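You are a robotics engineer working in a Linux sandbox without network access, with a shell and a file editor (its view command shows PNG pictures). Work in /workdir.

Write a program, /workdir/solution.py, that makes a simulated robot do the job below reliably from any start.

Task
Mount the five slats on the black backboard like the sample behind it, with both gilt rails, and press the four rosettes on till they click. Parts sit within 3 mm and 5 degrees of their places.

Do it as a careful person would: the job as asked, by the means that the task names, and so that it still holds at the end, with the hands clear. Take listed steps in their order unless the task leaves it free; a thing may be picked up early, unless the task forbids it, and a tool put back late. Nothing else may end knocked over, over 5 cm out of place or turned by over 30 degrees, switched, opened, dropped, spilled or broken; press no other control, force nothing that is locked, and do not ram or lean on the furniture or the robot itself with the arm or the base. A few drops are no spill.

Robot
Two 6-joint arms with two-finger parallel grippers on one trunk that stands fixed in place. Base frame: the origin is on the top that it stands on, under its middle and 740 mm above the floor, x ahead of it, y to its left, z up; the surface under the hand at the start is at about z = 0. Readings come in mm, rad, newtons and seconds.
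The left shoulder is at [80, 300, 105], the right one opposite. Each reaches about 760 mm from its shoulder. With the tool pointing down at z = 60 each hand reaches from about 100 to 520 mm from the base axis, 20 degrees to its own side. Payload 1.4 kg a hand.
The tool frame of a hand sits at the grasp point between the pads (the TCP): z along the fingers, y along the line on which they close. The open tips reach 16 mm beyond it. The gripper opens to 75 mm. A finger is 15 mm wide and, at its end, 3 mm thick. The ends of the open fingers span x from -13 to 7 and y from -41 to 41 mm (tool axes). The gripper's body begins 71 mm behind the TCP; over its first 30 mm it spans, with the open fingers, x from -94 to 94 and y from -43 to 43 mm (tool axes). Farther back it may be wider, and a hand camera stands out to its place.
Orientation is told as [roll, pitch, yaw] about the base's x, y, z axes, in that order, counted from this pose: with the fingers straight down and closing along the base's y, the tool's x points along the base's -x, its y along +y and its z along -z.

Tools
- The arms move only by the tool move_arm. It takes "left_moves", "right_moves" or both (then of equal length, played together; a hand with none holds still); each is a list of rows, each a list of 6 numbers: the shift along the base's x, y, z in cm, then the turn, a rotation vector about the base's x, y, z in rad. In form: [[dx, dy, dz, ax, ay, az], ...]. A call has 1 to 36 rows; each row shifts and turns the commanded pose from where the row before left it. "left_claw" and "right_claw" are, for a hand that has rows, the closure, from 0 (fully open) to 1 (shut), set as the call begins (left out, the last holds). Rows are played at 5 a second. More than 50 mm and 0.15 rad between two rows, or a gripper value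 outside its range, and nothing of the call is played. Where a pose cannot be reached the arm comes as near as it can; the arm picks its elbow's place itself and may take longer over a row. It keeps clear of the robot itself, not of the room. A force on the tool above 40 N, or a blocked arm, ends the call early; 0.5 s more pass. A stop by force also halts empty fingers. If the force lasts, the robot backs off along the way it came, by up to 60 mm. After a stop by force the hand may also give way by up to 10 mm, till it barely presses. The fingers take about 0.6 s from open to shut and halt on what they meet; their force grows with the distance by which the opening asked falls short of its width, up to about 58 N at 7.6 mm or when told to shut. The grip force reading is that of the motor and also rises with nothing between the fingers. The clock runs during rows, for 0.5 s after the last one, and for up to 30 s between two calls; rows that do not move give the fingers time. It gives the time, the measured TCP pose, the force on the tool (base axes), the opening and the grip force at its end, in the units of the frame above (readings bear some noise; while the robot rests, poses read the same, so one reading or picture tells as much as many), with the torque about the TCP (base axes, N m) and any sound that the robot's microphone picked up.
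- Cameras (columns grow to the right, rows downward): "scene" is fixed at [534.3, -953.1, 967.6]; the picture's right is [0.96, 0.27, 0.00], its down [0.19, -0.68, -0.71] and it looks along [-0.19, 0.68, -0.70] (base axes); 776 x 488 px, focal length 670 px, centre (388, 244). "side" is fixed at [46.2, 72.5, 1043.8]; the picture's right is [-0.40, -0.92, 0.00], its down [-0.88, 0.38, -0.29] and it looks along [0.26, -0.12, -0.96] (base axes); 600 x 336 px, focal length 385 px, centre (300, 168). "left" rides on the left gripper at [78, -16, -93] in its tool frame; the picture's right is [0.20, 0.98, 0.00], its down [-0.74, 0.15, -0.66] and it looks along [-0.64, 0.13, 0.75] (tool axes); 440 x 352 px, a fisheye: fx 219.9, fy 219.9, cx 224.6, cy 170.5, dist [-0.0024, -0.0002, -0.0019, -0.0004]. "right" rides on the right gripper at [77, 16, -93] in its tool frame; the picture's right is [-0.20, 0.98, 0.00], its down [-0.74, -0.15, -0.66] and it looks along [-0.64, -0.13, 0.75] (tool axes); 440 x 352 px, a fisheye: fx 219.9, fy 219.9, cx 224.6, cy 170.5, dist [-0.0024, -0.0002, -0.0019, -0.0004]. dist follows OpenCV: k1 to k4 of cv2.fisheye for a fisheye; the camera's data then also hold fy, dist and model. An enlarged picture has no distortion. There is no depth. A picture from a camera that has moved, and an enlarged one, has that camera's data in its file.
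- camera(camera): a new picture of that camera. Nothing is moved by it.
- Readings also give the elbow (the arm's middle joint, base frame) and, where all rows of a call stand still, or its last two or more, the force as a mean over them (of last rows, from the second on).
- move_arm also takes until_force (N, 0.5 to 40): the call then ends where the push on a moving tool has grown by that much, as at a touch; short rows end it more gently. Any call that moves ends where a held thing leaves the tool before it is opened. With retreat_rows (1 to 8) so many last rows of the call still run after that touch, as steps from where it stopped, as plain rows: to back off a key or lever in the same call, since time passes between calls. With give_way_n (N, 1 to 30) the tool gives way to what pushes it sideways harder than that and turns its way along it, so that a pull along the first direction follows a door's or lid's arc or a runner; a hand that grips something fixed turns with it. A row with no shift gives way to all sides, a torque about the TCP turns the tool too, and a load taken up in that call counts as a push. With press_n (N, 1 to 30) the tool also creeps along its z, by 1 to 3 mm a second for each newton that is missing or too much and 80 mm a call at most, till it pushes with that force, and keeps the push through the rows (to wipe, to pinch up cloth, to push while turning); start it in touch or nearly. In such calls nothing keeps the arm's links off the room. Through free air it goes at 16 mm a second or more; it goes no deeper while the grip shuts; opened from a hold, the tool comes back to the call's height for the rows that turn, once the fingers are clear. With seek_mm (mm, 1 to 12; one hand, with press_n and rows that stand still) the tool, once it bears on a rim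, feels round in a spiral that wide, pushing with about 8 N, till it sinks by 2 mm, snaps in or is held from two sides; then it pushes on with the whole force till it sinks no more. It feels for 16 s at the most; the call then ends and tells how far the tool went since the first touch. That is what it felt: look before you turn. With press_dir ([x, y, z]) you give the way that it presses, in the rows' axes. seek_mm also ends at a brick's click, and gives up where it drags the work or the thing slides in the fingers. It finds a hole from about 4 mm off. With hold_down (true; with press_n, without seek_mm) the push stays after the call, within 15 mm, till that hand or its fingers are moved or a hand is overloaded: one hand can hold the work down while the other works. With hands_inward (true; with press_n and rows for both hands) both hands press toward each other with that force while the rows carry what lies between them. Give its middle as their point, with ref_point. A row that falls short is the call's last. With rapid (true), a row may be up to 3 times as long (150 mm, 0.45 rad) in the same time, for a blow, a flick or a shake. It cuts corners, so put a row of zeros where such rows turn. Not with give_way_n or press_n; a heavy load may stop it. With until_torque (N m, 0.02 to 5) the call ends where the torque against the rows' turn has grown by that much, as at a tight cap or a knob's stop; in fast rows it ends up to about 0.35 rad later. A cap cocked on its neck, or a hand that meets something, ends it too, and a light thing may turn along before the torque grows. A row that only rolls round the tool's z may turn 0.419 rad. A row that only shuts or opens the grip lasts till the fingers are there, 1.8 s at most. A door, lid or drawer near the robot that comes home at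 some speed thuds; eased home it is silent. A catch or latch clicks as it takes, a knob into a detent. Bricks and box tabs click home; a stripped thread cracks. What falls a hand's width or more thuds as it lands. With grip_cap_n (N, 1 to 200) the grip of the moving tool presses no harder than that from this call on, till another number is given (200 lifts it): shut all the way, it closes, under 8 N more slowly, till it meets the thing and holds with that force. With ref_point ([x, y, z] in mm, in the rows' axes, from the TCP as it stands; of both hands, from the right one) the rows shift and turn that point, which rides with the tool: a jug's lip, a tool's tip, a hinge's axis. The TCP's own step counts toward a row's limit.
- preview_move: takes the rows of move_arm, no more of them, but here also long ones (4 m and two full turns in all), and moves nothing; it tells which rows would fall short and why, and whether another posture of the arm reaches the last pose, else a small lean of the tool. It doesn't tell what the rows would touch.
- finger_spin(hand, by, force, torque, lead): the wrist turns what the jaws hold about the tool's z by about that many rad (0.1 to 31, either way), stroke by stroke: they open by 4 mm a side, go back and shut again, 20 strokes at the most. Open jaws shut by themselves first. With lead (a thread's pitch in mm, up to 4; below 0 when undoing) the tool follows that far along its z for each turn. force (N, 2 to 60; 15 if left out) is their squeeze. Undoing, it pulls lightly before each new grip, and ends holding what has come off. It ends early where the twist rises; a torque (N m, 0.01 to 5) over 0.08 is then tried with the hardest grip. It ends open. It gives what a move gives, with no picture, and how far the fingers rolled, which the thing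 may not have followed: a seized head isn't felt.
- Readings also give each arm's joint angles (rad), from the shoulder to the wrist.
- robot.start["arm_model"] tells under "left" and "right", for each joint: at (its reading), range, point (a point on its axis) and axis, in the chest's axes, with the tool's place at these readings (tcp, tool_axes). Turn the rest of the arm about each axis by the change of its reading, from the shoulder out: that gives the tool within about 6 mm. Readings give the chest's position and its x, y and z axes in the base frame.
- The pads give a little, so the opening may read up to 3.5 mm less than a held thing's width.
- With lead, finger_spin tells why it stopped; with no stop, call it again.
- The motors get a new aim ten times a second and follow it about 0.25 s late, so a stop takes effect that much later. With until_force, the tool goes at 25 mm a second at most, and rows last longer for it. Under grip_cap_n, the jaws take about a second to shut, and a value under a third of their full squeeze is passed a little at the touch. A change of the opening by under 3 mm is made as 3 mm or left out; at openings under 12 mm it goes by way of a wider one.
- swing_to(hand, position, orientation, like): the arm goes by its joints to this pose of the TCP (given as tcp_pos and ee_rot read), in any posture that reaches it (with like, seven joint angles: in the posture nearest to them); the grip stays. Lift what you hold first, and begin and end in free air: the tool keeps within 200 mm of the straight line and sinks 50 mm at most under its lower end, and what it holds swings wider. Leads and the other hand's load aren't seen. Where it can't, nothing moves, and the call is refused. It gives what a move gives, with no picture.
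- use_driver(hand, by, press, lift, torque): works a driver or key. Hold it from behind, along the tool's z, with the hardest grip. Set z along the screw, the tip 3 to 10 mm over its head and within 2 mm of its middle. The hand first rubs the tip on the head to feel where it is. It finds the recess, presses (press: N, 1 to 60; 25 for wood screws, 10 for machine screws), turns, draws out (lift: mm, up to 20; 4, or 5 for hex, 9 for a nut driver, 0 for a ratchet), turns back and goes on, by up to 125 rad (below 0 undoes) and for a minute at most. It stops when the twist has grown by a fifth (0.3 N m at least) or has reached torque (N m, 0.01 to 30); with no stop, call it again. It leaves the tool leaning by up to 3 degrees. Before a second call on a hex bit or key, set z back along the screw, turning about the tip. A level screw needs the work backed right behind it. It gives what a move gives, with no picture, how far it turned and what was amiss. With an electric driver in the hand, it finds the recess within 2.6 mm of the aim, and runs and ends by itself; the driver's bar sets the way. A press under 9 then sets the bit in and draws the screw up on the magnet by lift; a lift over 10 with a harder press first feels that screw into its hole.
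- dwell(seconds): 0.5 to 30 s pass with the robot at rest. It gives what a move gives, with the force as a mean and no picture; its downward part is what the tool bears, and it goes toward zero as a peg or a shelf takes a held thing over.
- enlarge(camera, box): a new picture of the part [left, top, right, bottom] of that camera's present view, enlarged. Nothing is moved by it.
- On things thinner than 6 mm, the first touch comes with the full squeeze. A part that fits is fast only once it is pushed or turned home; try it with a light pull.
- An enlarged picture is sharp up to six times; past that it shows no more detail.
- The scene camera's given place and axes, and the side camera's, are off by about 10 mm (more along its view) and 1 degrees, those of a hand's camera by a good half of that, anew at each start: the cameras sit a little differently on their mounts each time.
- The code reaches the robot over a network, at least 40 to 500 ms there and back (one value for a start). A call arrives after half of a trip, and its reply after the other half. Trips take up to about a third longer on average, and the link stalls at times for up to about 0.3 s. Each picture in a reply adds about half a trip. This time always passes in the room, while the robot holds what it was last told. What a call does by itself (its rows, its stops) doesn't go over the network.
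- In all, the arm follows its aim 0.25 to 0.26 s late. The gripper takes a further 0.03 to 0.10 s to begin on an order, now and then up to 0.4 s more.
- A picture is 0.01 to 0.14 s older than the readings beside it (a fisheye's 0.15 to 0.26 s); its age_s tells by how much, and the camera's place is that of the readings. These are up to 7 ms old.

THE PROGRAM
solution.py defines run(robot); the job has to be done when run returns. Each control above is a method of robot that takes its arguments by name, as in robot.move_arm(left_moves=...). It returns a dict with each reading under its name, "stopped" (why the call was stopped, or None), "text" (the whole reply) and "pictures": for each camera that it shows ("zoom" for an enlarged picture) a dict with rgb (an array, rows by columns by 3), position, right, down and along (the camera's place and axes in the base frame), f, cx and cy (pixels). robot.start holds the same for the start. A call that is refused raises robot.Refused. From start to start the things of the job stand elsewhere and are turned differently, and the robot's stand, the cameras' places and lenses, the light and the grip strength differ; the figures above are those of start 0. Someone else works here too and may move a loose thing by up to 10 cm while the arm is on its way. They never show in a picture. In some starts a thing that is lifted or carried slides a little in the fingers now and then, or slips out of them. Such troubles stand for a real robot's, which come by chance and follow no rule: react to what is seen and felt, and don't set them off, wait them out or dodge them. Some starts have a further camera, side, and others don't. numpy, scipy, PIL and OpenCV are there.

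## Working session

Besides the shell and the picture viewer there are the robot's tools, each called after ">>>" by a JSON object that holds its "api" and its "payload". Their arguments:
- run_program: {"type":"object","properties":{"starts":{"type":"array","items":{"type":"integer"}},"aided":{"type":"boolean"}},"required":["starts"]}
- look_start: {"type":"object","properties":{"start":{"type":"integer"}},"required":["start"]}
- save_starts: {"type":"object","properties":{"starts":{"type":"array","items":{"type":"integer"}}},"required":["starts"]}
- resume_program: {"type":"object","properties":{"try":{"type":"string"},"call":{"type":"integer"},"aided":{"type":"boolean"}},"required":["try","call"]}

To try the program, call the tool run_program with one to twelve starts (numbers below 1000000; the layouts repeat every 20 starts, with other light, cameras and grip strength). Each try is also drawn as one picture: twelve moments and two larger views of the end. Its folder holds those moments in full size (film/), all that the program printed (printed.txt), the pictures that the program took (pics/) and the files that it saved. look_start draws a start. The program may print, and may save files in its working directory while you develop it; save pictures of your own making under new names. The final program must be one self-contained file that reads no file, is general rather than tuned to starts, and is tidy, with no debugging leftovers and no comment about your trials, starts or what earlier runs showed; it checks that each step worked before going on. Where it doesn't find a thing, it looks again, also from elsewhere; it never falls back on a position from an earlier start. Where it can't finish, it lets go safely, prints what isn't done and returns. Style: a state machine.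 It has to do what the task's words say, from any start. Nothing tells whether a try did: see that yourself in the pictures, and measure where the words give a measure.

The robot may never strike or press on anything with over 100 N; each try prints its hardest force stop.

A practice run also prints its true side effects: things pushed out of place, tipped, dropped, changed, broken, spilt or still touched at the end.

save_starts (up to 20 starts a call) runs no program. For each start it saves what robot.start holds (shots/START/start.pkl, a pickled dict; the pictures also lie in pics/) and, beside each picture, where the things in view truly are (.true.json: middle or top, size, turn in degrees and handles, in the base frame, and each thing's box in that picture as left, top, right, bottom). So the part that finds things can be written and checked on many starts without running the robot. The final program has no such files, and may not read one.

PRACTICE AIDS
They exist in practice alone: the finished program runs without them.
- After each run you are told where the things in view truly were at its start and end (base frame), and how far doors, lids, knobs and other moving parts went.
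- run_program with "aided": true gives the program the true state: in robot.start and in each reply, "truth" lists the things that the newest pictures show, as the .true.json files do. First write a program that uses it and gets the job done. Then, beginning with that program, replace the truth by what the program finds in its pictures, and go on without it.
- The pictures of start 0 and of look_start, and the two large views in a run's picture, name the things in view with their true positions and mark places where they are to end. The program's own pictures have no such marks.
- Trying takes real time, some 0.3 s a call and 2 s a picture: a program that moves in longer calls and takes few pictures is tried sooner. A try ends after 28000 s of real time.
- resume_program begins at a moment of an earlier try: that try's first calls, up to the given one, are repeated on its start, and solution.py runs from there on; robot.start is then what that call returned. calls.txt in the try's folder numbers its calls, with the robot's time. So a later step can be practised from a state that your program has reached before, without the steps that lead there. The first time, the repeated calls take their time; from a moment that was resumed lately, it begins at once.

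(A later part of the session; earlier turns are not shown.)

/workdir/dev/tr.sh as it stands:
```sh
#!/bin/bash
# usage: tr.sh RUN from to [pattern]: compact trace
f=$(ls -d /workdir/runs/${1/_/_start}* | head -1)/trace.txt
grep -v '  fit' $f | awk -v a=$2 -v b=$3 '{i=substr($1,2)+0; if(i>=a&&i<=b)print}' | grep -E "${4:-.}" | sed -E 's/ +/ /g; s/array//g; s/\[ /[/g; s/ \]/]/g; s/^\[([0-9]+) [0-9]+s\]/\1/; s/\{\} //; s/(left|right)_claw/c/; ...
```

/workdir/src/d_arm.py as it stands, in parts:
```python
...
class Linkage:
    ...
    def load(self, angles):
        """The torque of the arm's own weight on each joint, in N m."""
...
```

>>> {"api": "run_program", "payload": {"starts": [100,166,230,254,276,298,319,337]}}

```text
start 100: the program ran to its end; ended at 878 s after 353 calls; force stops 0; side effects: none; picture: runs/021_start100/film.png
truly, at the start (base frame, mm): small red slat middle [317.0, -336.0, 6.0], turned -104.0 degrees; small blue slat middle [337.0, 212.0, 6.0], turned -89.0 degrees; small purple slat middle [267.0, -232.0, 6.0], turned -91.0 degrees; small green slat middle [233.0, 364.0, 6.0], turned -82.0 degrees; small orange slat middle [333.0, 279.0, 6.0], turned -88.0 degrees; gilt rail middle [501.0, 207.0, 6.0], turned -90.0 degrees; gilt rail middle [487.0, -235.0, 6.0], turned -89.0 degrees; red rosette middle [458.0, 292.0, 9.0], turned 106.0 degrees; red rosette middle [567.0, 257.0, 9.0], turned 118.0 degrees; red rosette middle [600.0, -219.0, 9.0], turned 73.0 degrees; red rosette middle [537.0, -351.0, 9.0], turned 88.0 degrees; medium butterfly key middle [369.0, -427.0, 11.0], turned -86.0 degrees; brass thumb nut middle [464.0, -428.0, 8.0], turned 90.0 degrees; large butterfly key middle [264.0, -427.0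, 11.0], turned -95.0 degrees; brass thumb nut middle [464.0, -491.0, 8.0], turned 90.0 degrees; pale batten middle [314.0, -493.0, 9.0], turned -89.0 degrees
truly, at the end (base frame, mm): small red slat middle [316.0, 96.0, 26.0], turned -90.0 degrees; small blue slat middle [322.0, 42.0, 26.0], turned -90.0 degrees; small purple slat middle [326.0, -12.0, 26.0], turned -90.0 degrees; small green slat middle [322.0, -67.0, 26.0], turned -90.0 degrees; small orange slat middle [316.0, -120.0, 26.0], turned -89.0 degrees; gilt rail middle [248.0, -12.0, 38.0], turned -90.0 degrees; gilt rail middle [343.0, -12.0, 38.0], turned -90.0 degrees; red rosette middle [343.0, 136.0, 53.0], turned 76.0 degrees; red rosette middle [249.0, -160.0, 53.0], turned 57.0 degrees; red rosette middle [344.0, -160.0, 53.0], turned 1.0 degrees; red rosette middle [248.0, 136.0, 53.0], turned 148.0 degrees; large butterfly key middle [264.0, -427.0, 11.0], turned -95.0 degrees; medium butterfly key middle [369.0, -427.0, 11.0], turned -86.0 degrees; pale batten middle [314.0, -493.0, 9.0], turned -89.0 degrees; brass thumb nut middle [464.0, -428.0, 8.0], turned 90.0 degrees; brass thumb nut middle [464.0, -491.0, 8.0], turned 90.0 degrees

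start 166: the program ran to its end; ended at 944 s after 382 calls; force stops 0; side effects: none; picture: runs/021_start166/film.png
truly, at the start (base frame, mm): small red slat middle [283.0, -384.0, 6.0], turned -90.0 degrees; small blue slat middle [290.0, 159.0, 6.0], turned -92.0 degrees; small purple slat middle [270.0, -286.0, 6.0], turned -86.0 degrees; small green slat middle [310.0, 317.0, 6.0], turned -89.0 degrees; small orange slat middle [320.0, 246.0, 6.0], turned -90.0 degrees; gilt rail middle [475.0, 158.0, 6.0], turned -88.0 degrees; gilt rail middle [486.0, -230.0, 6.0], turned -88.0 degrees; red rosette middle [553.0, 195.0, 9.0], turned 36.0 degrees; red rosette middle [552.0, 258.0, 9.0], turned -27.0 degrees; red rosette middle [576.0, -274.0, 9.0], turned 80.0 degrees; red rosette middle [441.0, -293.0, 9.0], turned 111.0 degrees; medium butterfly key middle [369.0, -477.0, 11.0], turned -86.0 degrees; brass thumb nut middle [464.0, -478.0, 8.0], turned 90.0 degrees; large butterfly key middle [264.0, -477.0, 11.0], turned -95.0 degrees; black backboard middle [329.0, -62.0, 29.0], turned -90.0 degrees; brass thumb nut middle [464.0, -541.0, 8.0], turned 90.0 degrees
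truly, at the end (base frame, mm): small red slat middle [317.0, 47.0, 26.0], turned -90.0 degrees; small blue slat middle [323.0, -7.0, 26.0], turned -90.0 degrees; small purple slat middle [327.0, -62.0, 26.0], turned -90.0 degrees; small green slat middle [323.0, -116.0, 26.0], turned -90.0 degrees; small orange slat middle [317.0, -170.0, 26.0], turned -90.0 degrees; gilt rail middle [344.0, -62.0, 38.0], turned -90.0 degrees; gilt rail middle [250.0, -61.0, 38.0], turned -90.0 degrees; red rosette middle [344.0, 86.0, 53.0], turned 37.0 degrees; red rosette middle [249.0, 86.0, 53.0], turned -26.0 degrees; red rosette middle [249.0, -210.0, 53.0], turned 77.0 degrees; red rosette middle [344.0, -210.0, 53.0], turned -159.0 degrees; large butterfly key middle [264.0, -477.0, 11.0], turned -95.0 degrees; medium butterfly key middle [369.0, -477.0, 11.0], turned -86.0 degrees; pale batten middle [314.0, -543.0, 9.0], turned -89.0 degrees; brass thumb nut middle [464.0, -478.0, 8.0], turned 90.0 degrees; brass thumb nut middle [464.0, -541.0, 8.0], turned 90.0 degrees

start 230: the program ran to its end; ended at 1234 s after 627 calls; force stops 0; side effects: none; picture: runs/021_start230/film.png
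truly, at the start (base frame, mm): small red slat middle [310.0, -219.0, 6.0], turned -97.0 degrees; small blue slat middle [322.0, 302.0, 6.0], turned -93.0 degrees; small purple slat middle [257.0, -139.0, 6.0], turned -87.0 degrees; small green slat middle [297.0, 463.0, 6.0], turned -96.0 degrees; small orange slat middle [277.0, 368.0, 6.0], turned -93.0 degrees; gilt rail middle [501.0, 322.0, 6.0], turned -94.0 degrees; gilt rail middle [492.0, -121.0, 6.0], turned -90.0 degrees; red rosette middle [453.0, 425.0, 9.0], turned 99.0 degrees; red rosette middle [559.0, 340.0, 9.0], turned 107.0 degrees; red rosette middle [632.0, -111.0, 9.0], turned 68.0 degrees; red rosette middle [552.0, -164.0, 9.0], turned -14.0 degrees; medium butterfly key middle [369.0, -327.0, 11.0], turned -86.0 degrees; brass thumb nut middle [464.0, -328.0, 8.0], turned 90.0 degrees; brass thumb nut middle [464.0, -391.0, 8.0], turned 90.0 degrees; pale batten middle [314.0, -393.0, 9.0], turned -89.0 degrees; large butterfly key middle [264.0, -327.0, 11.0], turned -95.0 degrees
truly, at the end (base frame, mm): small red slat middle [317.0, 196.0, 26.0], turned -90.0 degrees; small blue slat middle [323.0, 142.0, 26.0], turned -90.0 degrees; small purple slat middle [327.0, 88.0, 26.0], turned -90.0 degrees; small green slat middle [323.0, 34.0, 26.0], turned -90.0 degrees; small orange slat middle [317.0, -20.0, 26.0], turned -90.0 degrees; gilt rail middle [461.0, 274.0, 8.0], turned -179.0 degrees; gilt rail middle [250.0, 88.0, 38.0], turned -90.0 degrees; red rosette middle [453.0, 425.0, 9.0], turned 99.0 degrees; red rosette middle [559.0, 340.0, 9.0], turned 107.0 degrees; red rosette middle [632.0, -111.0, 9.0], turned 68.0 degrees; red rosette middle [552.0, -164.0, 9.0],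 turned -14.0 degrees; large butterfly key middle [264.0, -327.0, 11.0], turned -95.0 degrees; medium butterfly key middle [369.0, -327.0, 11.0], turned -86.0 degrees; pale batten middle [314.0, -393.0, 9.0], turned -89.0 degrees; brass thumb nut middle [464.0, -328.0, 8.0], turned 90.0 degrees; brass thumb nut middle [464.0, -391.0, 8.0], turned 90.0 degrees
Not done: a gilt rail is not mounted.
Not done: a rosette is not mounted.
Not done: a rosette is not mounted.
Not done: a rosette is not mounted.
Not done: a rosette is not mounted.

start 254: the program ran to its end; ended at 1396 s after 615 calls; force stops 12, the hardest at 48 N; side effects: none; picture: runs/021_start254/film.png
truly, at the start (base frame, mm): small red slat middle [305.0, -318.0, 6.0], turned -90.0 degrees; small blue slat middle [322.0, 202.0, 6.0], turned -87.0 degrees; small purple slat middle [324.0, -230.0, 6.0], turned -86.0 degrees; small green slat middle [261.0, 370.0, 6.0], turned -83.0 degrees; small orange slat middle [362.0, 297.0, 6.0], turned -92.0 degrees; gilt rail middle [498.0, 223.0, 6.0], turned -93.0 degrees; gilt rail middle [480.0, -189.0, 6.0], turned -90.0 degrees; red rosette middle [600.0, 237.0, 9.0], turned -144.0 degrees; red rosette middle [640.0, 186.0, 9.0], turned 102.0 degrees; red rosette middle [586.0, -228.0, 9.0], turned -129.0 degrees; red rosette middle [542.0, -280.0, 9.0], turned 60.0 degrees; medium butterfly key middle [369.0, -427.0, 11.0], turned -86.0 degrees; brass thumb nut middle [464.0, -428.0, 8.0], turned 90.0 degrees; large butterfly key middle [264.0, -427.0, 11.0], turned -95.0 degrees; brass thumb nut middle [464.0, -491.0, 8.0], turned 90.0 degrees; pale batten middle [314.0, -493.0, 9.0], turned -89.0 degrees
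truly, at the end (base frame, mm): small red slat middle [317.0, 97.0, 26.0], turned -90.0 degrees; small blue slat middle [322.0, 43.0, 26.0], turned -90.0 degrees; small purple slat middle [327.0, -12.0, 26.0], turned -90.0 degrees; small green slat middle [323.0, -65.0, 26.0], turned -90.0 degrees; small orange slat middle [317.0, -119.0, 26.0], turned -90.0 degrees; gilt rail middle [249.0, -12.0, 38.0], turned -90.0 degrees; gilt rail middle [344.0, -11.0, 38.0], turned -90.0 degrees; red rosette middle [343.0, 137.0, 53.0], turned -122.0 degrees; red rosette middle [640.0, 186.0, 9.0], turned 102.0 degrees; red rosette middle [249.0, -160.0, 53.0], turned 82.0 degrees; red rosette middle [248.0, 136.0, 53.0], turned 105.0 degrees; large butterfly key middle [264.0, -427.0, 11.0], turned -95.0 degrees; pale batten middle [314.0, -493.0, 9.0], turned -89.0 degrees; medium butterfly key middle [369.0, -427.0, 11.0], turned -86.0 degrees; brass thumb nut middle [464.0, -428.0, 8.0], turned 90.0 degrees; brass thumb nut middle [464.0, -491.0, 8.0], turned 90.0 degrees
Not done: a rosette is not mounted.

start 276: the program ran to its end; ended at 887 s after 426 calls; force stops 0; side effects: none; picture: runs/021_start276/film.png
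truly, at the start (base frame, mm): small red slat middle [251.0, -301.0, 6.0], turned -78.0 degrees; small blue slat middle [279.0, 259.0, 6.0], turned -93.0 degrees; small purple slat middle [274.0, -184.0, 6.0], turned -86.0 degrees; small green slat middle [243.0, 411.0, 6.0], turned -89.0 degrees; small orange slat middle [210.0, 337.0, 6.0], turned -91.0 degrees; gilt rail middle [442.0, 214.0, 6.0], turned -89.0 degrees; gilt rail middle [433.0, -171.0, 6.0], turned -96.0 degrees; red rosette middle [523.0, 252.0, 9.0], turned 119.0 degrees; red rosette middle [627.0, 261.0, 9.0], turned 119.0 degrees; red rosette middle [532.0, -208.0, 9.0], turned 78.0 degrees; red rosette middle [494.0, -303.0, 9.0], turned 86.0 degrees; brass thumb nut middle [414.0, -378.0, 8.0], turned 90.0 degrees; medium butterfly key middle [319.0, -377.0, 11.0], turned -86.0 degrees; brass thumb nut middle [414.0, -441.0, 8.0], turned 90.0 degrees; pale batten middle [264.0, -443.0, 9.0], turned -89.0 degrees; large butterfly key middle [214.0, -377.0, 11.0], turned -95.0 degrees
truly, at the end (base frame, mm): small red slat middle [267.0, 146.0, 26.0], turned -90.0 degrees; small blue slat middle [273.0, 92.0, 26.0], turned -90.0 degrees; small purple slat middle [277.0, 39.0, 26.0], turned -90.0 degrees; small green slat middle [273.0, -16.0, 26.0], turned -90.0 degrees; small orange slat middle [267.0, -70.0, 26.0], turned -90.0 degrees; gilt rail middle [294.0, 38.0, 38.0], turned -90.0 degrees; gilt rail middle [200.0, 39.0, 38.0], turned -90.0 degrees; red rosette middle [294.0, 186.0, 53.0], turned 59.0 degrees; red rosette middle [199.0, 186.0, 53.0], turned 119.0 degrees; red rosette middle [199.0, -110.0, 53.0], turned 77.0 degrees; red rosette middle [294.0, -110.0, 53.0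], turned 56.0 degrees; large butterfly key middle [214.0, -377.0, 11.0], turned -95.0 degrees; medium butterfly key middle [319.0, -377.0, 11.0], turned -86.0 degrees; pale batten middle [264.0, -443.0, 9.0], turned -89.0 degrees; brass thumb nut middle [414.0, -378.0, 8.0], turned 90.0 degrees; brass thumb nut middle [414.0, -441.0, 8.0], turned 90.0 degrees

start 298: the program ran to its end; ended at 901 s after 393 calls; force stops 0; side effects: none; picture: runs/021_start298/film.png
truly, at the start (base frame, mm): small red slat middle [298.0, -224.0, 6.0], turned -78.0 degrees; small blue slat middle [270.0, 303.0, 6.0], turned -97.0 degrees; small purple slat middle [292.0, -137.0, 6.0], turned -96.0 degrees; small green slat middle [294.0, 472.0, 6.0], turned -92.0 degrees; small orange slat middle [252.0, 391.0, 6.0], turned -101.0 degrees; gilt rail middle [492.0, 246.0, 6.0], turned -88.0 degrees; gilt rail middle [491.0, -120.0, 6.0], turned -95.0 degrees; red rosette middle [610.0, 300.0, 9.0], turned 108.0 degrees; red rosette middle [589.0, 368.0, 9.0], turned 119.0 degrees; red rosette middle [436.0, -134.0, 9.0], turned 92.0 degrees; red rosette middle [570.0, -191.0, 9.0], turned 51.0 degrees; medium butterfly key middle [369.0, -327.0, 11.0], turned -86.0 degrees; brass thumb nut middle [464.0, -328.0, 8.0], turned 90.0 degrees; brass thumb nut middle [464.0, -391.0, 8.0], turned 90.0 degrees; pale batten middle [314.0, -393.0, 9.0], turned -89.0 degrees; large butterfly key middle [264.0, -327.0, 11.0], turned -95.0 degrees
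truly, at the end (base frame, mm): small red slat middle [317.0, 196.0, 26.0], turned -90.0 degrees; small blue slat middle [323.0, 142.0, 26.0], turned -90.0 degrees; small purple slat middle [327.0, 88.0, 26.0], turned -90.0 degrees; small green slat middle [323.0, 34.0, 26.0], turned -90.0 degrees; small orange slat middle [317.0, -20.0, 26.0], turned -89.0 degrees; gilt rail middle [345.0, 88.0, 38.0], turned -90.0 degrees; gilt rail middle [249.0, 87.0, 38.0], turned -90.0 degrees; red rosette middle [344.0, 236.0, 53.0], turned 105.0 degrees; red rosette middle [249.0, -60.0, 53.0], turned 57.0 degrees; red rosette middle [249.0, 236.0, 53.0], turned 90.0 degrees; red rosette middle [344.0, -60.0, 53.0], turned 49.0 degrees; large butterfly key middle [264.0, -327.0, 11.0], turned -95.0 degrees; medium butterfly key middle [369.0, -327.0, 11.0], turned -86.0 degrees; pale batten middle [314.0, -393.0, 9.0], turned -89.0 degrees; brass thumb nut middle [464.0, -328.0, 8.0], turned 90.0 degrees; brass thumb nut middle [464.0, -391.0, 8.0], turned 90.0 degrees

start 319: the program ran to its end; ended at 917 s after 382 calls; force stops 0; side effects: none; picture: runs/021_start319/film.png
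truly, at the start (base frame, mm): small red slat middle [376.0, -346.0, 6.0], turned -90.0 degrees; small blue slat middle [310.0, 211.0, 6.0], turned -80.0 degrees; small purple slat middle [254.0, -239.0, 6.0], turned -98.0 degrees; small green slat middle [289.0, 357.0, 6.0], turned -84.0 degrees; small orange slat middle [310.0, 290.0, 6.0], turned -90.0 degrees; gilt rail middle [483.0, 187.0, 6.0], turned -87.0 degrees; gilt rail middle [502.0, -177.0, 6.0], turned -89.0 degrees; red rosette middle [593.0, 201.0, 9.0], turned 104.0 degrees; red rosette middle [434.0, 291.0, 9.0], turned 99.0 degrees; red rosette middle [444.0, -234.0, 9.0], turned 116.0 degrees; red rosette middle [555.0, -304.0, 9.0], turned 129.0 degrees; medium butterfly key middle [369.0, -427.0, 11.0], turned -86.0 degrees; brass thumb nut middle [464.0, -428.0, 8.0], turned 90.0 degrees; large butterfly key middle [264.0, -427.0, 11.0], turned -95.0 degrees; brass thumb nut middle [464.0, -491.0, 8.0], turned 90.0 degrees; pale batten middle [314.0, -493.0, 9.0], turned -89.0 degrees
truly, at the end (base frame, mm): small red slat middle [316.0, 96.0, 26.0], turned -90.0 degrees; small blue slat middle [323.0, 41.0, 26.0], turned -90.0 degrees; small purple slat middle [326.0, -12.0, 26.0], turned -90.0 degrees; small green slat middle [322.0, -66.0, 26.0], turned -90.0 degrees; small orange slat middle [317.0, -121.0, 26.0], turned -90.0 degrees; gilt rail middle [249.0, -13.0, 38.0], turned -90.0 degrees; gilt rail middle [343.0, -13.0, 38.0], turned -90.0 degrees; red rosette middle [249.0, -161.0, 53.0], turned 29.0 degrees; red rosette middle [248.0, 135.0, 53.0], turned 161.0 degrees; red rosette middle [344.0, -160.0, 53.0], turned 116.0 degrees; red rosette middle [343.0, 136.0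, 53.0], turned -170.0 degrees; large butterfly key middle [264.0, -427.0, 11.0], turned -95.0 degrees; medium butterfly key middle [369.0, -427.0, 11.0], turned -86.0 degrees; pale batten middle [314.0, -493.0, 9.0], turned -89.0 degrees; brass thumb nut middle [464.0, -428.0, 8.0], turned 90.0 degrees; brass thumb nut middle [464.0, -491.0, 8.0], turned 90.0 degrees

start 337: the program ran to its end; ended at 1187 s after 460 calls; force stops 0; side effects: none; picture: runs/021_start337/film.png
truly, at the start (base frame, mm): small red slat middle [231.0, -394.0, 6.0], turned -70.0 degrees; small blue slat middle [196.0, 143.0, 6.0], turned -88.0 degrees; small purple slat middle [308.0, -286.0, 6.0], turned -85.0 degrees; small green slat middle [232.0, 307.0, 6.0], turned -86.0 degrees; small orange slat middle [284.0, 206.0, 6.0], turned -92.0 degrees; gilt rail middle [429.0, 104.0, 6.0], turned -88.0 degrees; gilt rail middle [449.0, -257.0, 6.0], turned -86.0 degrees; red rosette middle [477.0, 79.0, 9.0], turned -27.0 degrees; red rosette middle [484.0, 199.0, 9.0], turned 80.0 degrees; red rosette middle [532.0, -265.0, 9.0], turned -66.0 degrees; red rosette middle [588.0, -286.0, 9.0], turned 97.0 degrees; brass thumb nut middle [414.0, -478.0, 8.0], turned 90.0 degrees; medium butterfly key middle [319.0, -477.0, 11.0], turned -86.0 degrees; brass thumb nut middle [414.0, -541.0, 8.0], turned 90.0 degrees; large butterfly key middle [214.0, -477.0, 11.0], turned -95.0 degrees; black backboard middle [279.0, -62.0, 29.0], turned -90.0 degrees
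truly, at the end (base frame, mm): small red slat middle [267.0, 47.0, 26.0], turned -90.0 degrees; small blue slat middle [273.0, -8.0, 26.0], turned -90.0 degrees; small purple slat middle [276.0, -61.0, 26.0], turned -90.0 degrees; small green slat middle [272.0, -115.0, 26.0], turned -90.0 degrees; small orange slat middle [267.0, -169.0, 26.0], turned -90.0 degrees; gilt rail middle [199.0, -61.0, 38.0], turned -90.0 degrees; gilt rail middle [294.0, -62.0, 38.0], turned -90.0 degrees; red rosette middle [199.0, -210.0, 53.0], turned -27.0 degrees; red rosette middle [294.0, 86.0, 53.0], turned 78.0 degrees; red rosette middle [294.0, -210.0, 53.0], turned -66.0 degrees; red rosette middle [199.0, 86.0, 53.0], turned 161.0 degrees; large butterfly key middle [214.0, -477.0, 11.0], turned -95.0 degrees; medium butterfly key middle [319.0, -477.0, 11.0], turned -86.0 degrees; pale batten middle [264.0, -543.0, 9.0], turned -89.0 degrees; brass thumb nut middle [414.0, -478.0, 8.0], turned 90.0 degrees; brass thumb nut middle [414.0, -541.0, 8.0], turned 90.0 degrees
```

```bash
cd /workdir; dev/sum.sh 021_230 | cut -c1-230; echo; dev/sum.sh 021_254 | cut -c1-260 | tail -32
```

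```text
 SURVEY [red, blue, purple, green, orange] [244.96 -1.64 0. 0. 0. 0.14] f84 f89 f83 f81 f81 f97 f92 f100 f100 f100 f65
58 red R(-1,-307 y-6 l-0)->(0,-81 y0)~ c0.1: Ap G C Al.. Lo Re
72 red L(8,-81 y-0 l20)->(0,108 y0) c2.2: Ap G C Al.... Lo. Re!
94 orange L(-53,285 y0 l-0)->(0,-108 y0) c2.5: Ap G C Al... Lo. Re!
112 blue L(8,219 y0 l-0)->(0,54 y0) c3.0: Ap G C Al.. Lo. Re!
128 green L(-16,380 y-6 l-0)->(0,-54 y0) c3.2: Ap G C Al.. Lo. Re!
145 purple R(-66,-228 y0 l10)->(0,0 y0) c5.0: Ap G C Al..... Lo. Re!
168 INSPECT.....
172 gilt R(194,-292 y90 l-0)->(-48,0 y90) c0.1: Ap G C Al.... Lo. C Al... Lo. Re!
227 gilt L(202,151 y87 l-0)->(48,0 y-90) c1.3: Ap G C{ w 0.0 F None stopped in row 30 (left hand): the held thing left the tool; the commanded p} SEARCH f72
246 gilt L(85,187 y0 l-0)->(48,0 y-90) c6.6: Ap? SEARCH f86
252 gilt L(84,190 y0 l-0)->(48,0 y-90) c2.6: Ap? SEARCH f59 f59 f59 f59 f65
267 gilt L(77,186 y0 l-0)->(48,0 y-90) c11.1: Ap G?
277 gilt L(80,188 y1 l10)->(48,0 y-90) c6.3: Ap? SEARCH f45 f43 f45 f46 f46 f46 f46 f46 f46 f46 f46 f46 f50 f51 f51
315 gilt R(-32,-473 y0 l10)->(48,0 y90) c2.3: Ap? SEARCH f33 f44 f44 f44 f44 f44 f44 f44 f44 f44 f44 f44 f44 f44 f47
351 gilt L(75,186 y0 l10)->(48,0 y-90) c12.7: Ap? SEARCH f33 f31 f32 f32 f32 f32 f32 f32 f32 f32 f32 f32 f46 f47 f47
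389 gilt R(-40,-473 y0 l20)->(48,0 y90) c2.5: Ap? SEARCH f29 f37 f37 f37 f37 f37 f37 f37 f37 f37 f37 f37 f37 f37 f37
425 gilt R(-87,-563 y0 l20)->(48,0 y90) c3.3: Ap? SEARCH f76
432 gilt R(-80,-565 y0 l20)->(48,0 y90) c3.6: Ap? SEARCH f52 f38 f27 f25 f25 f25 f25 f25 f25 f25 f27 f27 f27 f28 f33
469 gilt L(83,186 y0 l-0)->(48,0 y-90) c16.2: Ap? SEARCH f25 f25 f25 f25 f25 f25 f25 f25 f25 f25 f25 f25 f25 f33 f33
507 gilt R(-56,-473 y0 l10)->(48,0 y90) c6.4: Ap? SEARCH f25 f25 f26 f26 f26 f26 f26 f26 f26 f26 f26 f26 f26 f26 f26
543 gilt R(-100,-562 y0 l20)->(48,0 y90) c7.1: Ap? SEARCH f36 f27 f25 f25 f25 f25 f25 f25 f25 f25 f25 f25 f25 f25 f25
581 SEARCH f25 f25 f25 f25 f25 f25 f25 f25 f25 f25 f25 f25 f25 f25 f25
625 FINISH end 1234s

130 purple R(6,-219 y0 l10)->(0,0 y0) c4.5: Ap G C Al.. Lo. Re!
147 INSPECT.....
151 gilt L(211,323 y-93 l-0)->(-48,0 y-90) c0.1: Ap G C Al.. Lo. Re!
179 gilt R(163,-297 y90 l10)->(48,0 y90) c2.6: Ap
186 gilt L(182,-40 y-89 l19)->(48,0 y-90) c3.3: Ap{ w 27.0 F None left hand out of reach, approached as far as the arm can: row 24 (row 24: t}
193 gilt R(196,-232 y89 l21)->(48,0 y90) c19.1: Ap G C Al? C Al.r. Lo Re
224 gilt R(185,-259 y90 l11)->(48,0 y90) c10.2: Ap G C Al.... Lo. Re!
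264 INSPECT..
268 rosette R(210,-270 y0 l20)->(-48,148 y60) c2.0: Ap? SEARCH f89
273 rosette R(285,-220 y30 l44)->(110,-235 y-0)~ c4.5: Ap G C Al.r. Lo Rer
296 rosette R(104,-234 y75 l0)->(-48,-148 y-45) c0.5: Ap G C Al... Lo. C Al.... Lo. C Al... Lo<snap> Re!
354 rosette R(247,-224 y0 l20)->(-48,148 y60) c2.0: Ap? SEARCH f93
358 rosette R(243,-272 y15 l20)->(-48,148 y60) c2.0: Ap G C Al.. Lo<snap> Re!
379 rosette L(299,251 y0 l20)->(48,-148 y-60) c2.0: Ap G C Alr..r.r... Lo. C C Alr.{ w 22.2 F None stopped in row 5 (left hand): the force on the tool passed its limit at 40 }r.{ w 22.2 F None stopped in row 4 (left hand): the force on the tool passed its limi
450 rosette L(309,254 y15 l20)->(48,-148 y-60) c2.0: Ap{ w 32.2 F None stopped in row 3 (left hand): the force on the tool passed its limit at 40 }? SEARCH f100
456 rosette L(274,254 y30 l20)->(48,-148 y-60) c2.0: Ap G C Alr.r. Lo{ [0.3, -0.7, 0.0] | stops so far: 9, the hardest at 48 N}r. C C Alr.r. Lo Rer
494 rosette L(275,257 y-15 l10)->(48,148 y-0) c1.9: Ap G{ w 35.2 F None stopped in row 5 (left hand): the force on the tool passed its limit at 41 } C Al.. Lo<snap> Re!
517 rosette L(335,219 y-75 l44)->(110,235 y-15)~ c4.4: Ap{ w 34.8 F None left hand out of reach, approached as far as the arm can: row 26 (row 26: t}{ stopped in row 7 (left hand): the force on the tool passed its limit at 40 N (the reading}
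519 rosette L(332,218 y-60 l44)->(110,235 y-15)~ c6.2: Ap
523 rosette L(343,209 y-75 l44)->(110,235 y-15)~ c13.1: Ap? SEARCH f56{ w 34.8 F None stopped in row 3 (left hand): the force on the tool passed its limit at 40 } f56 f56 f56 f56 f56 f56 f56 f56 f56 f56 f56 f56 f56 f56
563 rosette NONE SEARCH f25 f25 f25 f25 f28 f28 f28 f28 f28 f28{ w 75.0 F None right hand out of reach, approached as far as the arm can: row 10 (row 10: } f28 f28 f28 f28 f28
598 rosette L(322,216 y-60 l44)->(110,235 y-15)~ c4.4: Ap? SEARCH f68
604 rosette NONE SEARCH f66
605 rosette NONE SEARCH f67
606 rosette NONE SEARCH f68
607 rosette NONE SEARCH f68
608 rosette NONE SEARCH f69
609 rosette NONE SEARCH f68
610 rosette NONE SEARCH f69
611 rosette NONE SEARCH f70
612 rosette NONE SEARCH f69
613 FINISH end 1396s
```

```bash
cd /workdir && W=230 dev/tr.sh 021_230 227 252; ls runs/021_start230/ov | grep -E '^(23|24|25)'| tr '\n' ' '
```

```text
227 measure gilt rail [-47.9 0.0 32.4 0. 0.0 90.0] d [0.0 0.4 0.4 0. 0.0 0.0] sup [85, 83]
227 note gilt rail SEATED
227 CHOOSE gilt rail
227 plan gilt rail ('left', 'pick', ([202.3, 151.4, 19.]), ([87., -0., 0.]), 'to', ([47.5, 0. , 32. , 0. , 0. , -90.]), ([-90., -0., 0.]), True, 1.3)
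227 APPROACH gilt rail
228 mv r 5 [247.6, 23.2, 91.4] w 24.0 F [-0.0, -0.1, -1.3] 
229 mv r 20 [304.2, -325.8, 109.7] w 24.0 F [-1.0, 0.1, -1.1] 
230 mv l 36 {'c': 0.6} [501.8, 239.9, 50.6] w 27.3 F None 
231 mv l 2 {'c': 0.6} [501.7, 239.9, 50.6] w 27.3 F [-0.2, 0.0, 0.1] 
234 measure gilt rail [204.3 236.0 -0.6 0.0 0.0 86.1] d [3.5 2.4 -0.6 0.0 0.0 -0.8] sup [81, 73]
234 note gilt rail loose
234 GRASP gilt rail
235 mv l 24 [499.4, 244.6, 23.0] w 27.3 F [-0.2, -0.0, 0.2] 
238 measure gilt rail [203.2 235.3 -1.1 0.1 0.2 86.2] d [-0.8 1.0 -0.5 0.0 0.2 0.0] sup [90, 88]
239 mv l 20 [497.1, 245.2, 20.3] w 27.3 F [-1.4, 0.2, 0.0] 
242 measure gilt rail [203.4 235.5 -0.8 0.1 0.3 86.1] d [0.2 -0.1 0.3 0.0 0.1 -0.0] sup [91]
243 mv l 3 {'c': 1.0} [497.3, 244.8, 20.2] w 15.1 F [1.7, -0.0, 0.7] 
243 CARRY gilt rail
244 mv l 7 [440.1, 245.0, 87.2] w 15.1 F [4.3, 0.4, 0.1] 
245 mv l 36 [348.2, 163.4, 88.1] w 0.0 F None stopped in row 30 (left hand): the held thing left the tool; the commanded pose is now the measured one stopped in row 30 (left hand): the held thing left the tool; the commanded pose 
245 SEARCH gilt rail
246 find gilt rail [166.2 186.9 0. 0. 0. 0.] likeness=72
246 CHOOSE gilt rail
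246 plan gilt rail ('left', 'pick', ([85.2 , 186.9, 19.]), ([0., -0., 0.]), 'to', ([47.5, 0. , 32. , 0. , 0. , -90.]), ([-90., -0., 0.]), True, 6.6)
246 APPROACH gilt rail
247 mv l 36 {'c': 0.6} [384.9, 272.1, 48.9] w 27.0 F [-0.1, 0.2, -0.0] 
248 mv l 1 {'c': 0.6} [384.9, 272.1, 48.9] w 27.0 F [0.3, 0.0, 0.1] 
249 register True 88 [-1.2 -0.9 2.4] [0.1 0.0 -0.0]
251 measure gilt rail None d None sup [46, 49]
251 SEARCH gilt rail
252 find gilt rail [152.5 189.6 0. 0. 0. 0.] likeness=86
252 CHOOSE gilt rail
252 plan gilt rail ('left', 'pick', ([83.5, 189.6, 19.]), ([0., -0., 0.]), 'to', ([47.5, 0. , 32. , 0. , 0. , -90.]), ([-90., -0., 0.]), True, 2.6)
252 APPROACH gilt rail
234_150.jpg 234_151.jpg 238_152.jpg 238_153.jpg 242_154.jpg 246_map.png 249_155.jpg 251_156.jpg 251_157.jpg 252_map.png 255_158.jpg 257_159.jpg 257_160.jpg 257_161.jpg 257_162.jpg 258_map.png 
```

View /workdir/runs/021_start230/film.png

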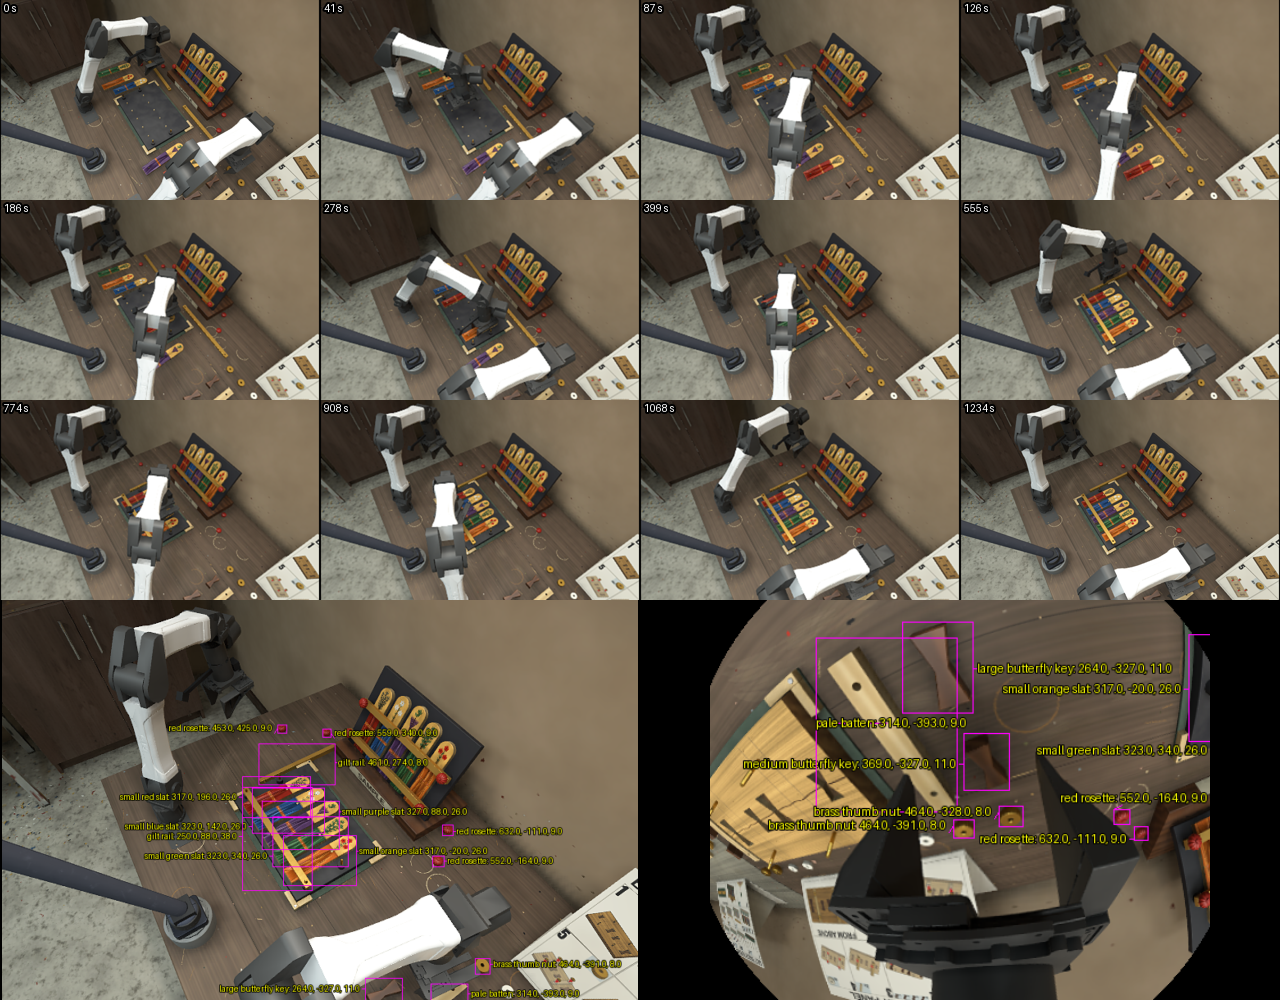

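```bash
cd /workdir && W=250 dev/tr.sh 021_254 379 425
```

```text
379 measure rosette [-47.5 149.0 44.8 0.0 0.0 44.8] d [0.7 0.7 0.8 0.0 0.0 -0.2] sup [92, 82, 87]
379 note rosette SEATED
379 CHOOSE rosette
379 plan rosette ('left', 'pick', ([299.3, 251.1, 18.6]), ([0., 20., 0.]), 'to', ([47.5, -148. , 44. , 0. , 0. , -60.]), ([-60., 20., 0.]), True, 2.0)
379 APPROACH rosette
380 mv r 21 [299.5, -414.0, 106.5] w 32.2 F [-3.7, 1.7, -1.8] 
381 mv l 35 {'c': 0.5} [591.1, 235.6, 55.1] w 34.8 F [-0.1, 0.0, 0.0] 
383 measure rosette [308.2 249.7 1.2 0.0 -0. 5.8] d [3.0 -1.3 1.2 0.0 -0. 5.8] sup [94, 94, 70]
383 note rosette loose
383 GRASP rosette
384 mv l 24 [602.3, 233.7, 29.3] w 34.8 F [-1.9, 0.2, -0.0] 
386 measure rosette [307.8 250.0 0.1 -0. -0.0 3.3] d [-0.3 0.2 -1.1 -0.0 -0. 3.3] sup [81, 81, 71]
387 mv l 20 [601.5, 234.0, 28.0] w 34.8 F [-3.2, 0.1, 0.1] 
389 measure rosette [308. 250.5 -0.0 0.0 -0.0 7.7] d [0.1 0.5 -0.2 0.0 -0.0 7.7] sup [82, 83, 71]
390 mv l 3 {'c': 1.0} [601.6, 233.9, 28.2] w 22.8 F [-0.1, 0.0, -0.0] 
390 CARRY rosette
391 mv l 10 [437.4, 231.4, 94.7] w 22.8 F [3.5, -0.4, 1.2] 
392 mv l 36 [332.2, -172.8, 92.9] w 22.8 F [-0.5, 1.1, -0.6] 
392 ALIGN rosette
394 measure rosette [47.4 -146.6 62.7 -1.0 0.9 -58.3] d [-0.5 -0.0 0.1 -1.1 1.3 1.4] sup [82, 79, 69]
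394 register False 27 [0. 0. 0.] [0. -0. -0.]
394 misses [-0.0 1.3 4.7]
395 mv l 20 [331.7, -174.1, 86.6] w 22.8 F [-0.0, -0.1, -0.2] 
397 measure rosette [47.1 -147.0 57.0 -0.7 0.4 -58.7] d [-0.1 -0.1 0.1 -0.8 0.2 1.0] sup [79, 78, 72, 84, 83, 73]
397 register True 85 [-1.4 1.8 -2.3] [0.1 -0.5 -0.0]
397 misses [-1.6 2.8 -3.2]
398 mv l 20 [334.0, -177.7, 94.7] w 22.8 F [-2.1, 4.0, -1.3] 
400 measure rosette [50.7 -152.0 64.7 0.6 -2.2 -51.7] d [0.5 0.5 -0.1 1.4 -1.7 8.2] sup [78, 80, 72]
400 register False 33 [0. 0. 0.] [-0. -0. -0.]
400 misses [3.2 -4.0 6.7]
401 mv l 20 [330.9, -173.4, 86.7] w 22.5 F [-2.2, 3.4, -1.1] 
403 measure rosette [45.9 -146.6 58.6 0.4 -5.0 -51.] d [-0.7 -0.1 1.4 0.2 -5.3 9.2] sup [78, 88, 65]
403 register False 40 [0. 0. 0.] [-0. 0. -0.]
403 misses [-1.5 1.3 0.6]
404 mv l 20 [322.2, -157.0, 75.4] w 22.5 F [-0.9, 1.3, -0.5] 
406 measure rosette [36.8 -129.3 47.8 0.0 -3.6 -49.8] d [0.7 0.1 -0.4 0.5 -1.2 9.9] sup [61, 69, 61, 69, 72, 70]
406 register True 59 [-0.3 1.5 -1.7] [0.0 -0.7 0.2]
406 misses [-10.7 20.2 -11.8]
407 mv l 21 [318.4, -151.1, 73.0] w 22.5 F [-1.0, 1.4, -0.5] 
409 measure rosette [32.8 -124.6 45.1 -0.8 -0.7 -50.3] d [1.5 0.1 -1.5 0.2 0.9 9.7] sup [61, 73, 66, 65, 75, 72]
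409 register True 60 [-0.1 1.8 -2.1] [0.1 -0.7 0.2]
409 misses [-14.5 25.2 -15.]
410 mv l 22 [318.8, -151.7, 72.1] w 22.5 F [-0.6, 1.4, -0.6] 
410 LOWER rosette
411 mv l 5 {'press_n': 12, 'press_dir': [0, 0, -1], 'seek_mm': 4} [316.7, -152.1, 71.3] w 22.2 F [-0.0, 0.1, 9.5] the left tool went since the first touch: [-0.2, -0.7, -0.4]
413 measure rosette [33.1 -126.9 40.8 2.5 -5.1 -71.7] d [0.6 0.2 -0.3 1.0 2.0 -10.8] sup [56, 62, 64, 60, 66, 68]
413 register True 62 [2.3 0.9 0.7] [0.3 -0.9 0.3]
413 misses [-11.6 22.2 -2.3]
414 mv l 2 [316.5, -152.1, 71.1] w 22.2 F [-0.5, 0.3, 9.4] 
414 CARRY rosette
415 mv l 5 [305.7, -134.9, 64.3] w 22.2 F [-2.0, 4.0, -0.8] 
416 mv l 6 [306.4, -134.3, 91.5] w 22.2 F [-3.4, 5.3, -2.2] 
417 mv l 25 [325.0, -167.1, 71.6] w 22.5 F [-0.0, 0.2, 8.8] 
418 mv l 5 [324.0, -166.4, 72.2] w 22.5 F [-2.5, 4.3, 1.0] 
419 mv l 5 [325.4, -166.9, 84.8] w 22.5 F [-1.9, 3.1, -0.9] 
420 mv l 5 [325.6, -167.1, 89.0] w 22.5 F [-0.8, 1.3, -0.5] 
421 mv l 24 [327.5, -167.5, 72.1] w 22.5 F [-1.3, 2.1, 4.7] 
421 CARRY rosette
422 mv l 5 [326.1, -164.8, 74.0] w 22.5 F [1.0, -1.2, 1.3] 
423 mv l 5 [325.8, -163.5, 85.5] w 22.5 F [-1.1, 1.5, -0.6] 
424 mv l 5 [327.7, -165.8, 97.3] w 22.5 F [0.1, 0.0, -1.2] 
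425 mv l 36 [590.9, 242.9, 57.4] w 22.2 F None 
```

```bash
cd /workdir && python - <<'P'
import pickle,numpy as np
np.set_printoptions(precision=3,suppress=True,linewidth=200)
L=pickle.load(open('runs/021_start254/log.pkl','rb'))
print(np.array(L[0][2]['arm_model']['left']['range']).T)
for i in range(380,431):
    n,k,r=L[i]
    if n=='move_arm' and 'left_moves' in k:
        print(i,np.sum(k['left_moves'],axis=0)*[10,10,10,1,1,1],r['left_tcp_pos'],r['left_ee_rot'],np.delete(r['left_joint angles'],2),r['left_ft_torque'])
print(L[404][2]['text'][-900:])
P
```

```text
[[-2.583 -1.536  0.     0.035 -1.536  0.035 -2.059]
 [ 3.019  2.059  0.     3.054  1.536  3.107  2.059]]
381 [ 292.73  -168.528  -51.944   -0.02    -0.27    -0.183] [591.1, 235.6, 55.1] [-0.023, -0.433, 0.028] [0.122 0.874 0.867 0.969 1.611 0.136] [0.01, 0.03, 0.01]
384 [ 10.242  -2.217 -28.433   0.001  -0.     -0.002] [602.3, 233.7, 29.3] [-0.023, -0.44, 0.026] [0.124 0.929 0.874 0.902 1.613 0.136] [-0.01, -0.01, 0.0]
387 [-0.731  0.119 -2.834 -0.     0.005 -0.001] [601.5, 234.0, 28.0] [-0.023, -0.436, 0.025] [0.122 0.929 0.878 0.901 1.609 0.133] [-0.02, -0.04, -0.03]
390 [0. 0. 0. 0. 0. 0.] [601.6, 233.9, 28.2] [-0.024, -0.436, 0.025] [0.122 0.929 0.878 0.901 1.607 0.133] [0.02, -0.04, 0.01]
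391 [-162.582   -1.687   67.685   -0.005    0.      -0.   ] [437.4, 231.4, 94.7] [-0.029, -0.417, 0.022] [0.182 0.213 1.719 0.792 1.625 0.187] [0.0, 0.08, 0.0]
392 [-106.259 -404.334    0.993   -0.004   -0.024   -1.043] [332.2, -172.8, 92.9] [-0.02, -0.447, -1.02] [1.044 1.004 0.48  1.211 1.562 0.021] [0.01, -0.01, -0.04]
395 [-0.309 -1.663 -4.224 -0.004 -0.024 -0.002] [331.7, -174.1, 86.6] [0.002, -0.459, -1.03] [1.052 0.956 0.597 1.131 1.583 0.021] [0.0, -0.02, -0.01]
398 [ 1.484 -2.495  3.171 -0.001 -0.005 -0.001] [334.0, -177.7, 94.7] [0.004, -0.476, -1.034] [1.052 0.983 0.518 1.164 1.583 0.017] [0.0, 0.0, -0.01]
401 [-2.552  3.587 -7.449  0.024  0.033 -0.001] [330.9, -173.4, 86.7] [-0.012, -0.433, -1.028] [1.049 1.028 0.454 1.227 1.567 0.017] [-0.02, 0.01, 0.01]
404 [ -8.251  16.246 -10.675   0.028   0.04    0.003] [322.2, -157.0, 75.4] [-0.035, -0.389, -1.016] [1.04  0.909 0.714 1.127 1.545 0.021] [0.03, 0.03, -0.03]
407 [-4.465  6.692 -3.379  0.014  0.033 -0.008] [318.4, -151.1, 73.0] [-0.058, -0.358, -1.016] [1.033 0.909 0.716 1.155 1.518 0.016] [-0.01, -0.02, 0.0]
410 [ 0.872 -1.754 -0.558  0.009  0.006 -0.   ] [318.8, -151.7, 72.1] [-0.058, -0.354, -1.014] [1.031 0.925 0.693 1.169 1.518 0.016] [0.01, 0.0, -0.03]
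411 [0. 0. 0. 0. 0. 0.] [316.7, -152.1, 71.3] [-0.046, -0.475, -1.032] [1.04  0.733 1.061 0.871 1.529 0.009] [0.22, -0.05, 0.06]
414 [0. 0. 0. 0. 0. 0.] [316.5, -152.1, 71.1] [-0.046, -0.475, -1.032] [1.04  0.733 1.061 0.871 1.531 0.009] [0.13, -0.07, 0.04]
415 [-0.232  0.804 26.363  0.     0.     0.   ] [305.7, -134.9, 64.3] [-0.051, -0.367, -1.021] [1.04  0.763 1.016 0.997 1.527 0.019] [-0.03, -0.06, -0.02]
416 [-0.287  0.978 31.615  0.     0.     0.   ] [306.4, -134.3, 91.5] [-0.049, -0.356, -1.021] [1.038 0.792 0.855 1.138 1.527 0.017] [-0.01, -0.05, -0.02]
417 [ 22.25  -33.455 -48.561   0.007   0.029   0.004] [325.0, -167.1, 71.6] [-0.084, -0.368, -1.0] [1.03  1.072 0.417 1.283 1.497 0.028] [0.27, 0.04, 0.04]
418 [-0.751  1.586 21.222 -0.022 -0.013  0.   ] [324.0, -166.4, 72.2] [-0.082, -0.368, -1.002] [1.031 1.058 0.443 1.271 1.499 0.028] [-0.04, -0.07, -0.01]
419 [ 0.197  0.002 21.483 -0.027 -0.016  0.   ] [325.4, -166.9, 84.8] [-0.084, -0.389, -1.0] [1.03  1.056 0.396 1.299 1.499 0.028] [-0.04, -0.07, 0.05]
420 [-0.786  1.448  9.672 -0.004 -0.002  0.   ] [325.6, -167.1, 89.0] [-0.082, -0.391, -1.0] [1.03  1.114 0.265 1.37  1.499 0.028] [-0.02, 0.04, 0.0]
421 [  3.75   -0.438 -46.012   0.052   0.021  -0.004] [327.5, -167.5, 72.1] [-0.08, -0.375, -1.009] [1.026 1.075 0.412 1.279 1.497 0.017] [0.09, 0.05, -0.02]
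422 [-1.613  2.994 20.943 -0.017 -0.01   0.   ] [326.1, -164.8, 74.0] [-0.08, -0.365, -1.009] [1.026 1.086 0.379 1.311 1.497 0.016] [0.07, 0.04, 0.01]
423 [-0.185  0.602 19.076 -0.026 -0.016  0.   ] [325.8, -163.5, 85.5] [-0.08, -0.379, -1.009] [1.026 1.063 0.379 1.319 1.497 0.016] [-0.04, 0.01, -0.01]
424 [-0.795  1.44   9.162 -0.005 -0.003  0.   ] [327.7, -165.8, 97.3] [-0.077, -0.408, -1.009] [1.026 1.079 0.302 1.351 1.501 0.016] [-0.11, -0.04, -0.03]
425 [265.792 402.285 -39.832   0.021   0.038   1.05 ] [590.9, 242.9, 57.4] [-0.072, -0.356, 0.04] [0.089 1.004 0.606 1.171 1.545 0.122] [0.05, 0.04, -0.01]
426 [-0.5   -0.5   -0.4   -0.001 -0.001 -0.003] [589.7, 242.3, 53.8] [-0.07, -0.346, 0.038] [0.091 1.011 0.607 1.173 1.545 0.12 ] [-0.01, 0.03, 0.01]
429 [ 11.725  -7.116 -19.307   0.01    0.014   0.001] [603.8, 236.6, 41.0] [-0.068, -0.368, 0.037] [0.099 1.091 0.508 1.171 1.552 0.127] [-0.05, 0.06, 0.01]
time_s: 898.5
left_tcp_pos: [322.2, -157.0, 75.4]
left_ee_rot: [-0.035, -0.389, -1.016]
left_ft_force: [-0.3, 1.5, -0.5]
left_mean force: [-0.96, 1.33, -0.52]
left_ft_torque: [0.03, 0.03, -0.03]
left_width: 22.5
left_grip_force: 50.0
left_joint angles: [1.04, 0.909, 0.0, 0.714, 1.127, 1.545, 0.021]
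left_elbow: [176.0, 103.1, 267.0]
right_tcp_pos: [300.0, -414.5, 106.9]
right_ee_rot: [0.012, 0.005, -0.147]
right_ft_force: [-0.8, 1.0, -0.4]
right_mean force: [-0.52, 0.08, -0.5]
right_ft_torque: [-0.03, -0.03, -0.02]
right_width: 32.2
right_grip_force: 0.1
right_joint angles: [-0.41, 0.147, 0.0, 1.74, 1.262, 1.56, -0.264]
right_elbow: [114.0, -323.0, 366.0]
left joints allow a turn about the tool's z of: [2.094, -2.094]
chest position: [-0.1, -0.1, 105.0]
chest axes: [[1.0, 0.0, 0.0], [0.0, 1.0, 0.0], [0.0, 0.0, 1.0]]
```

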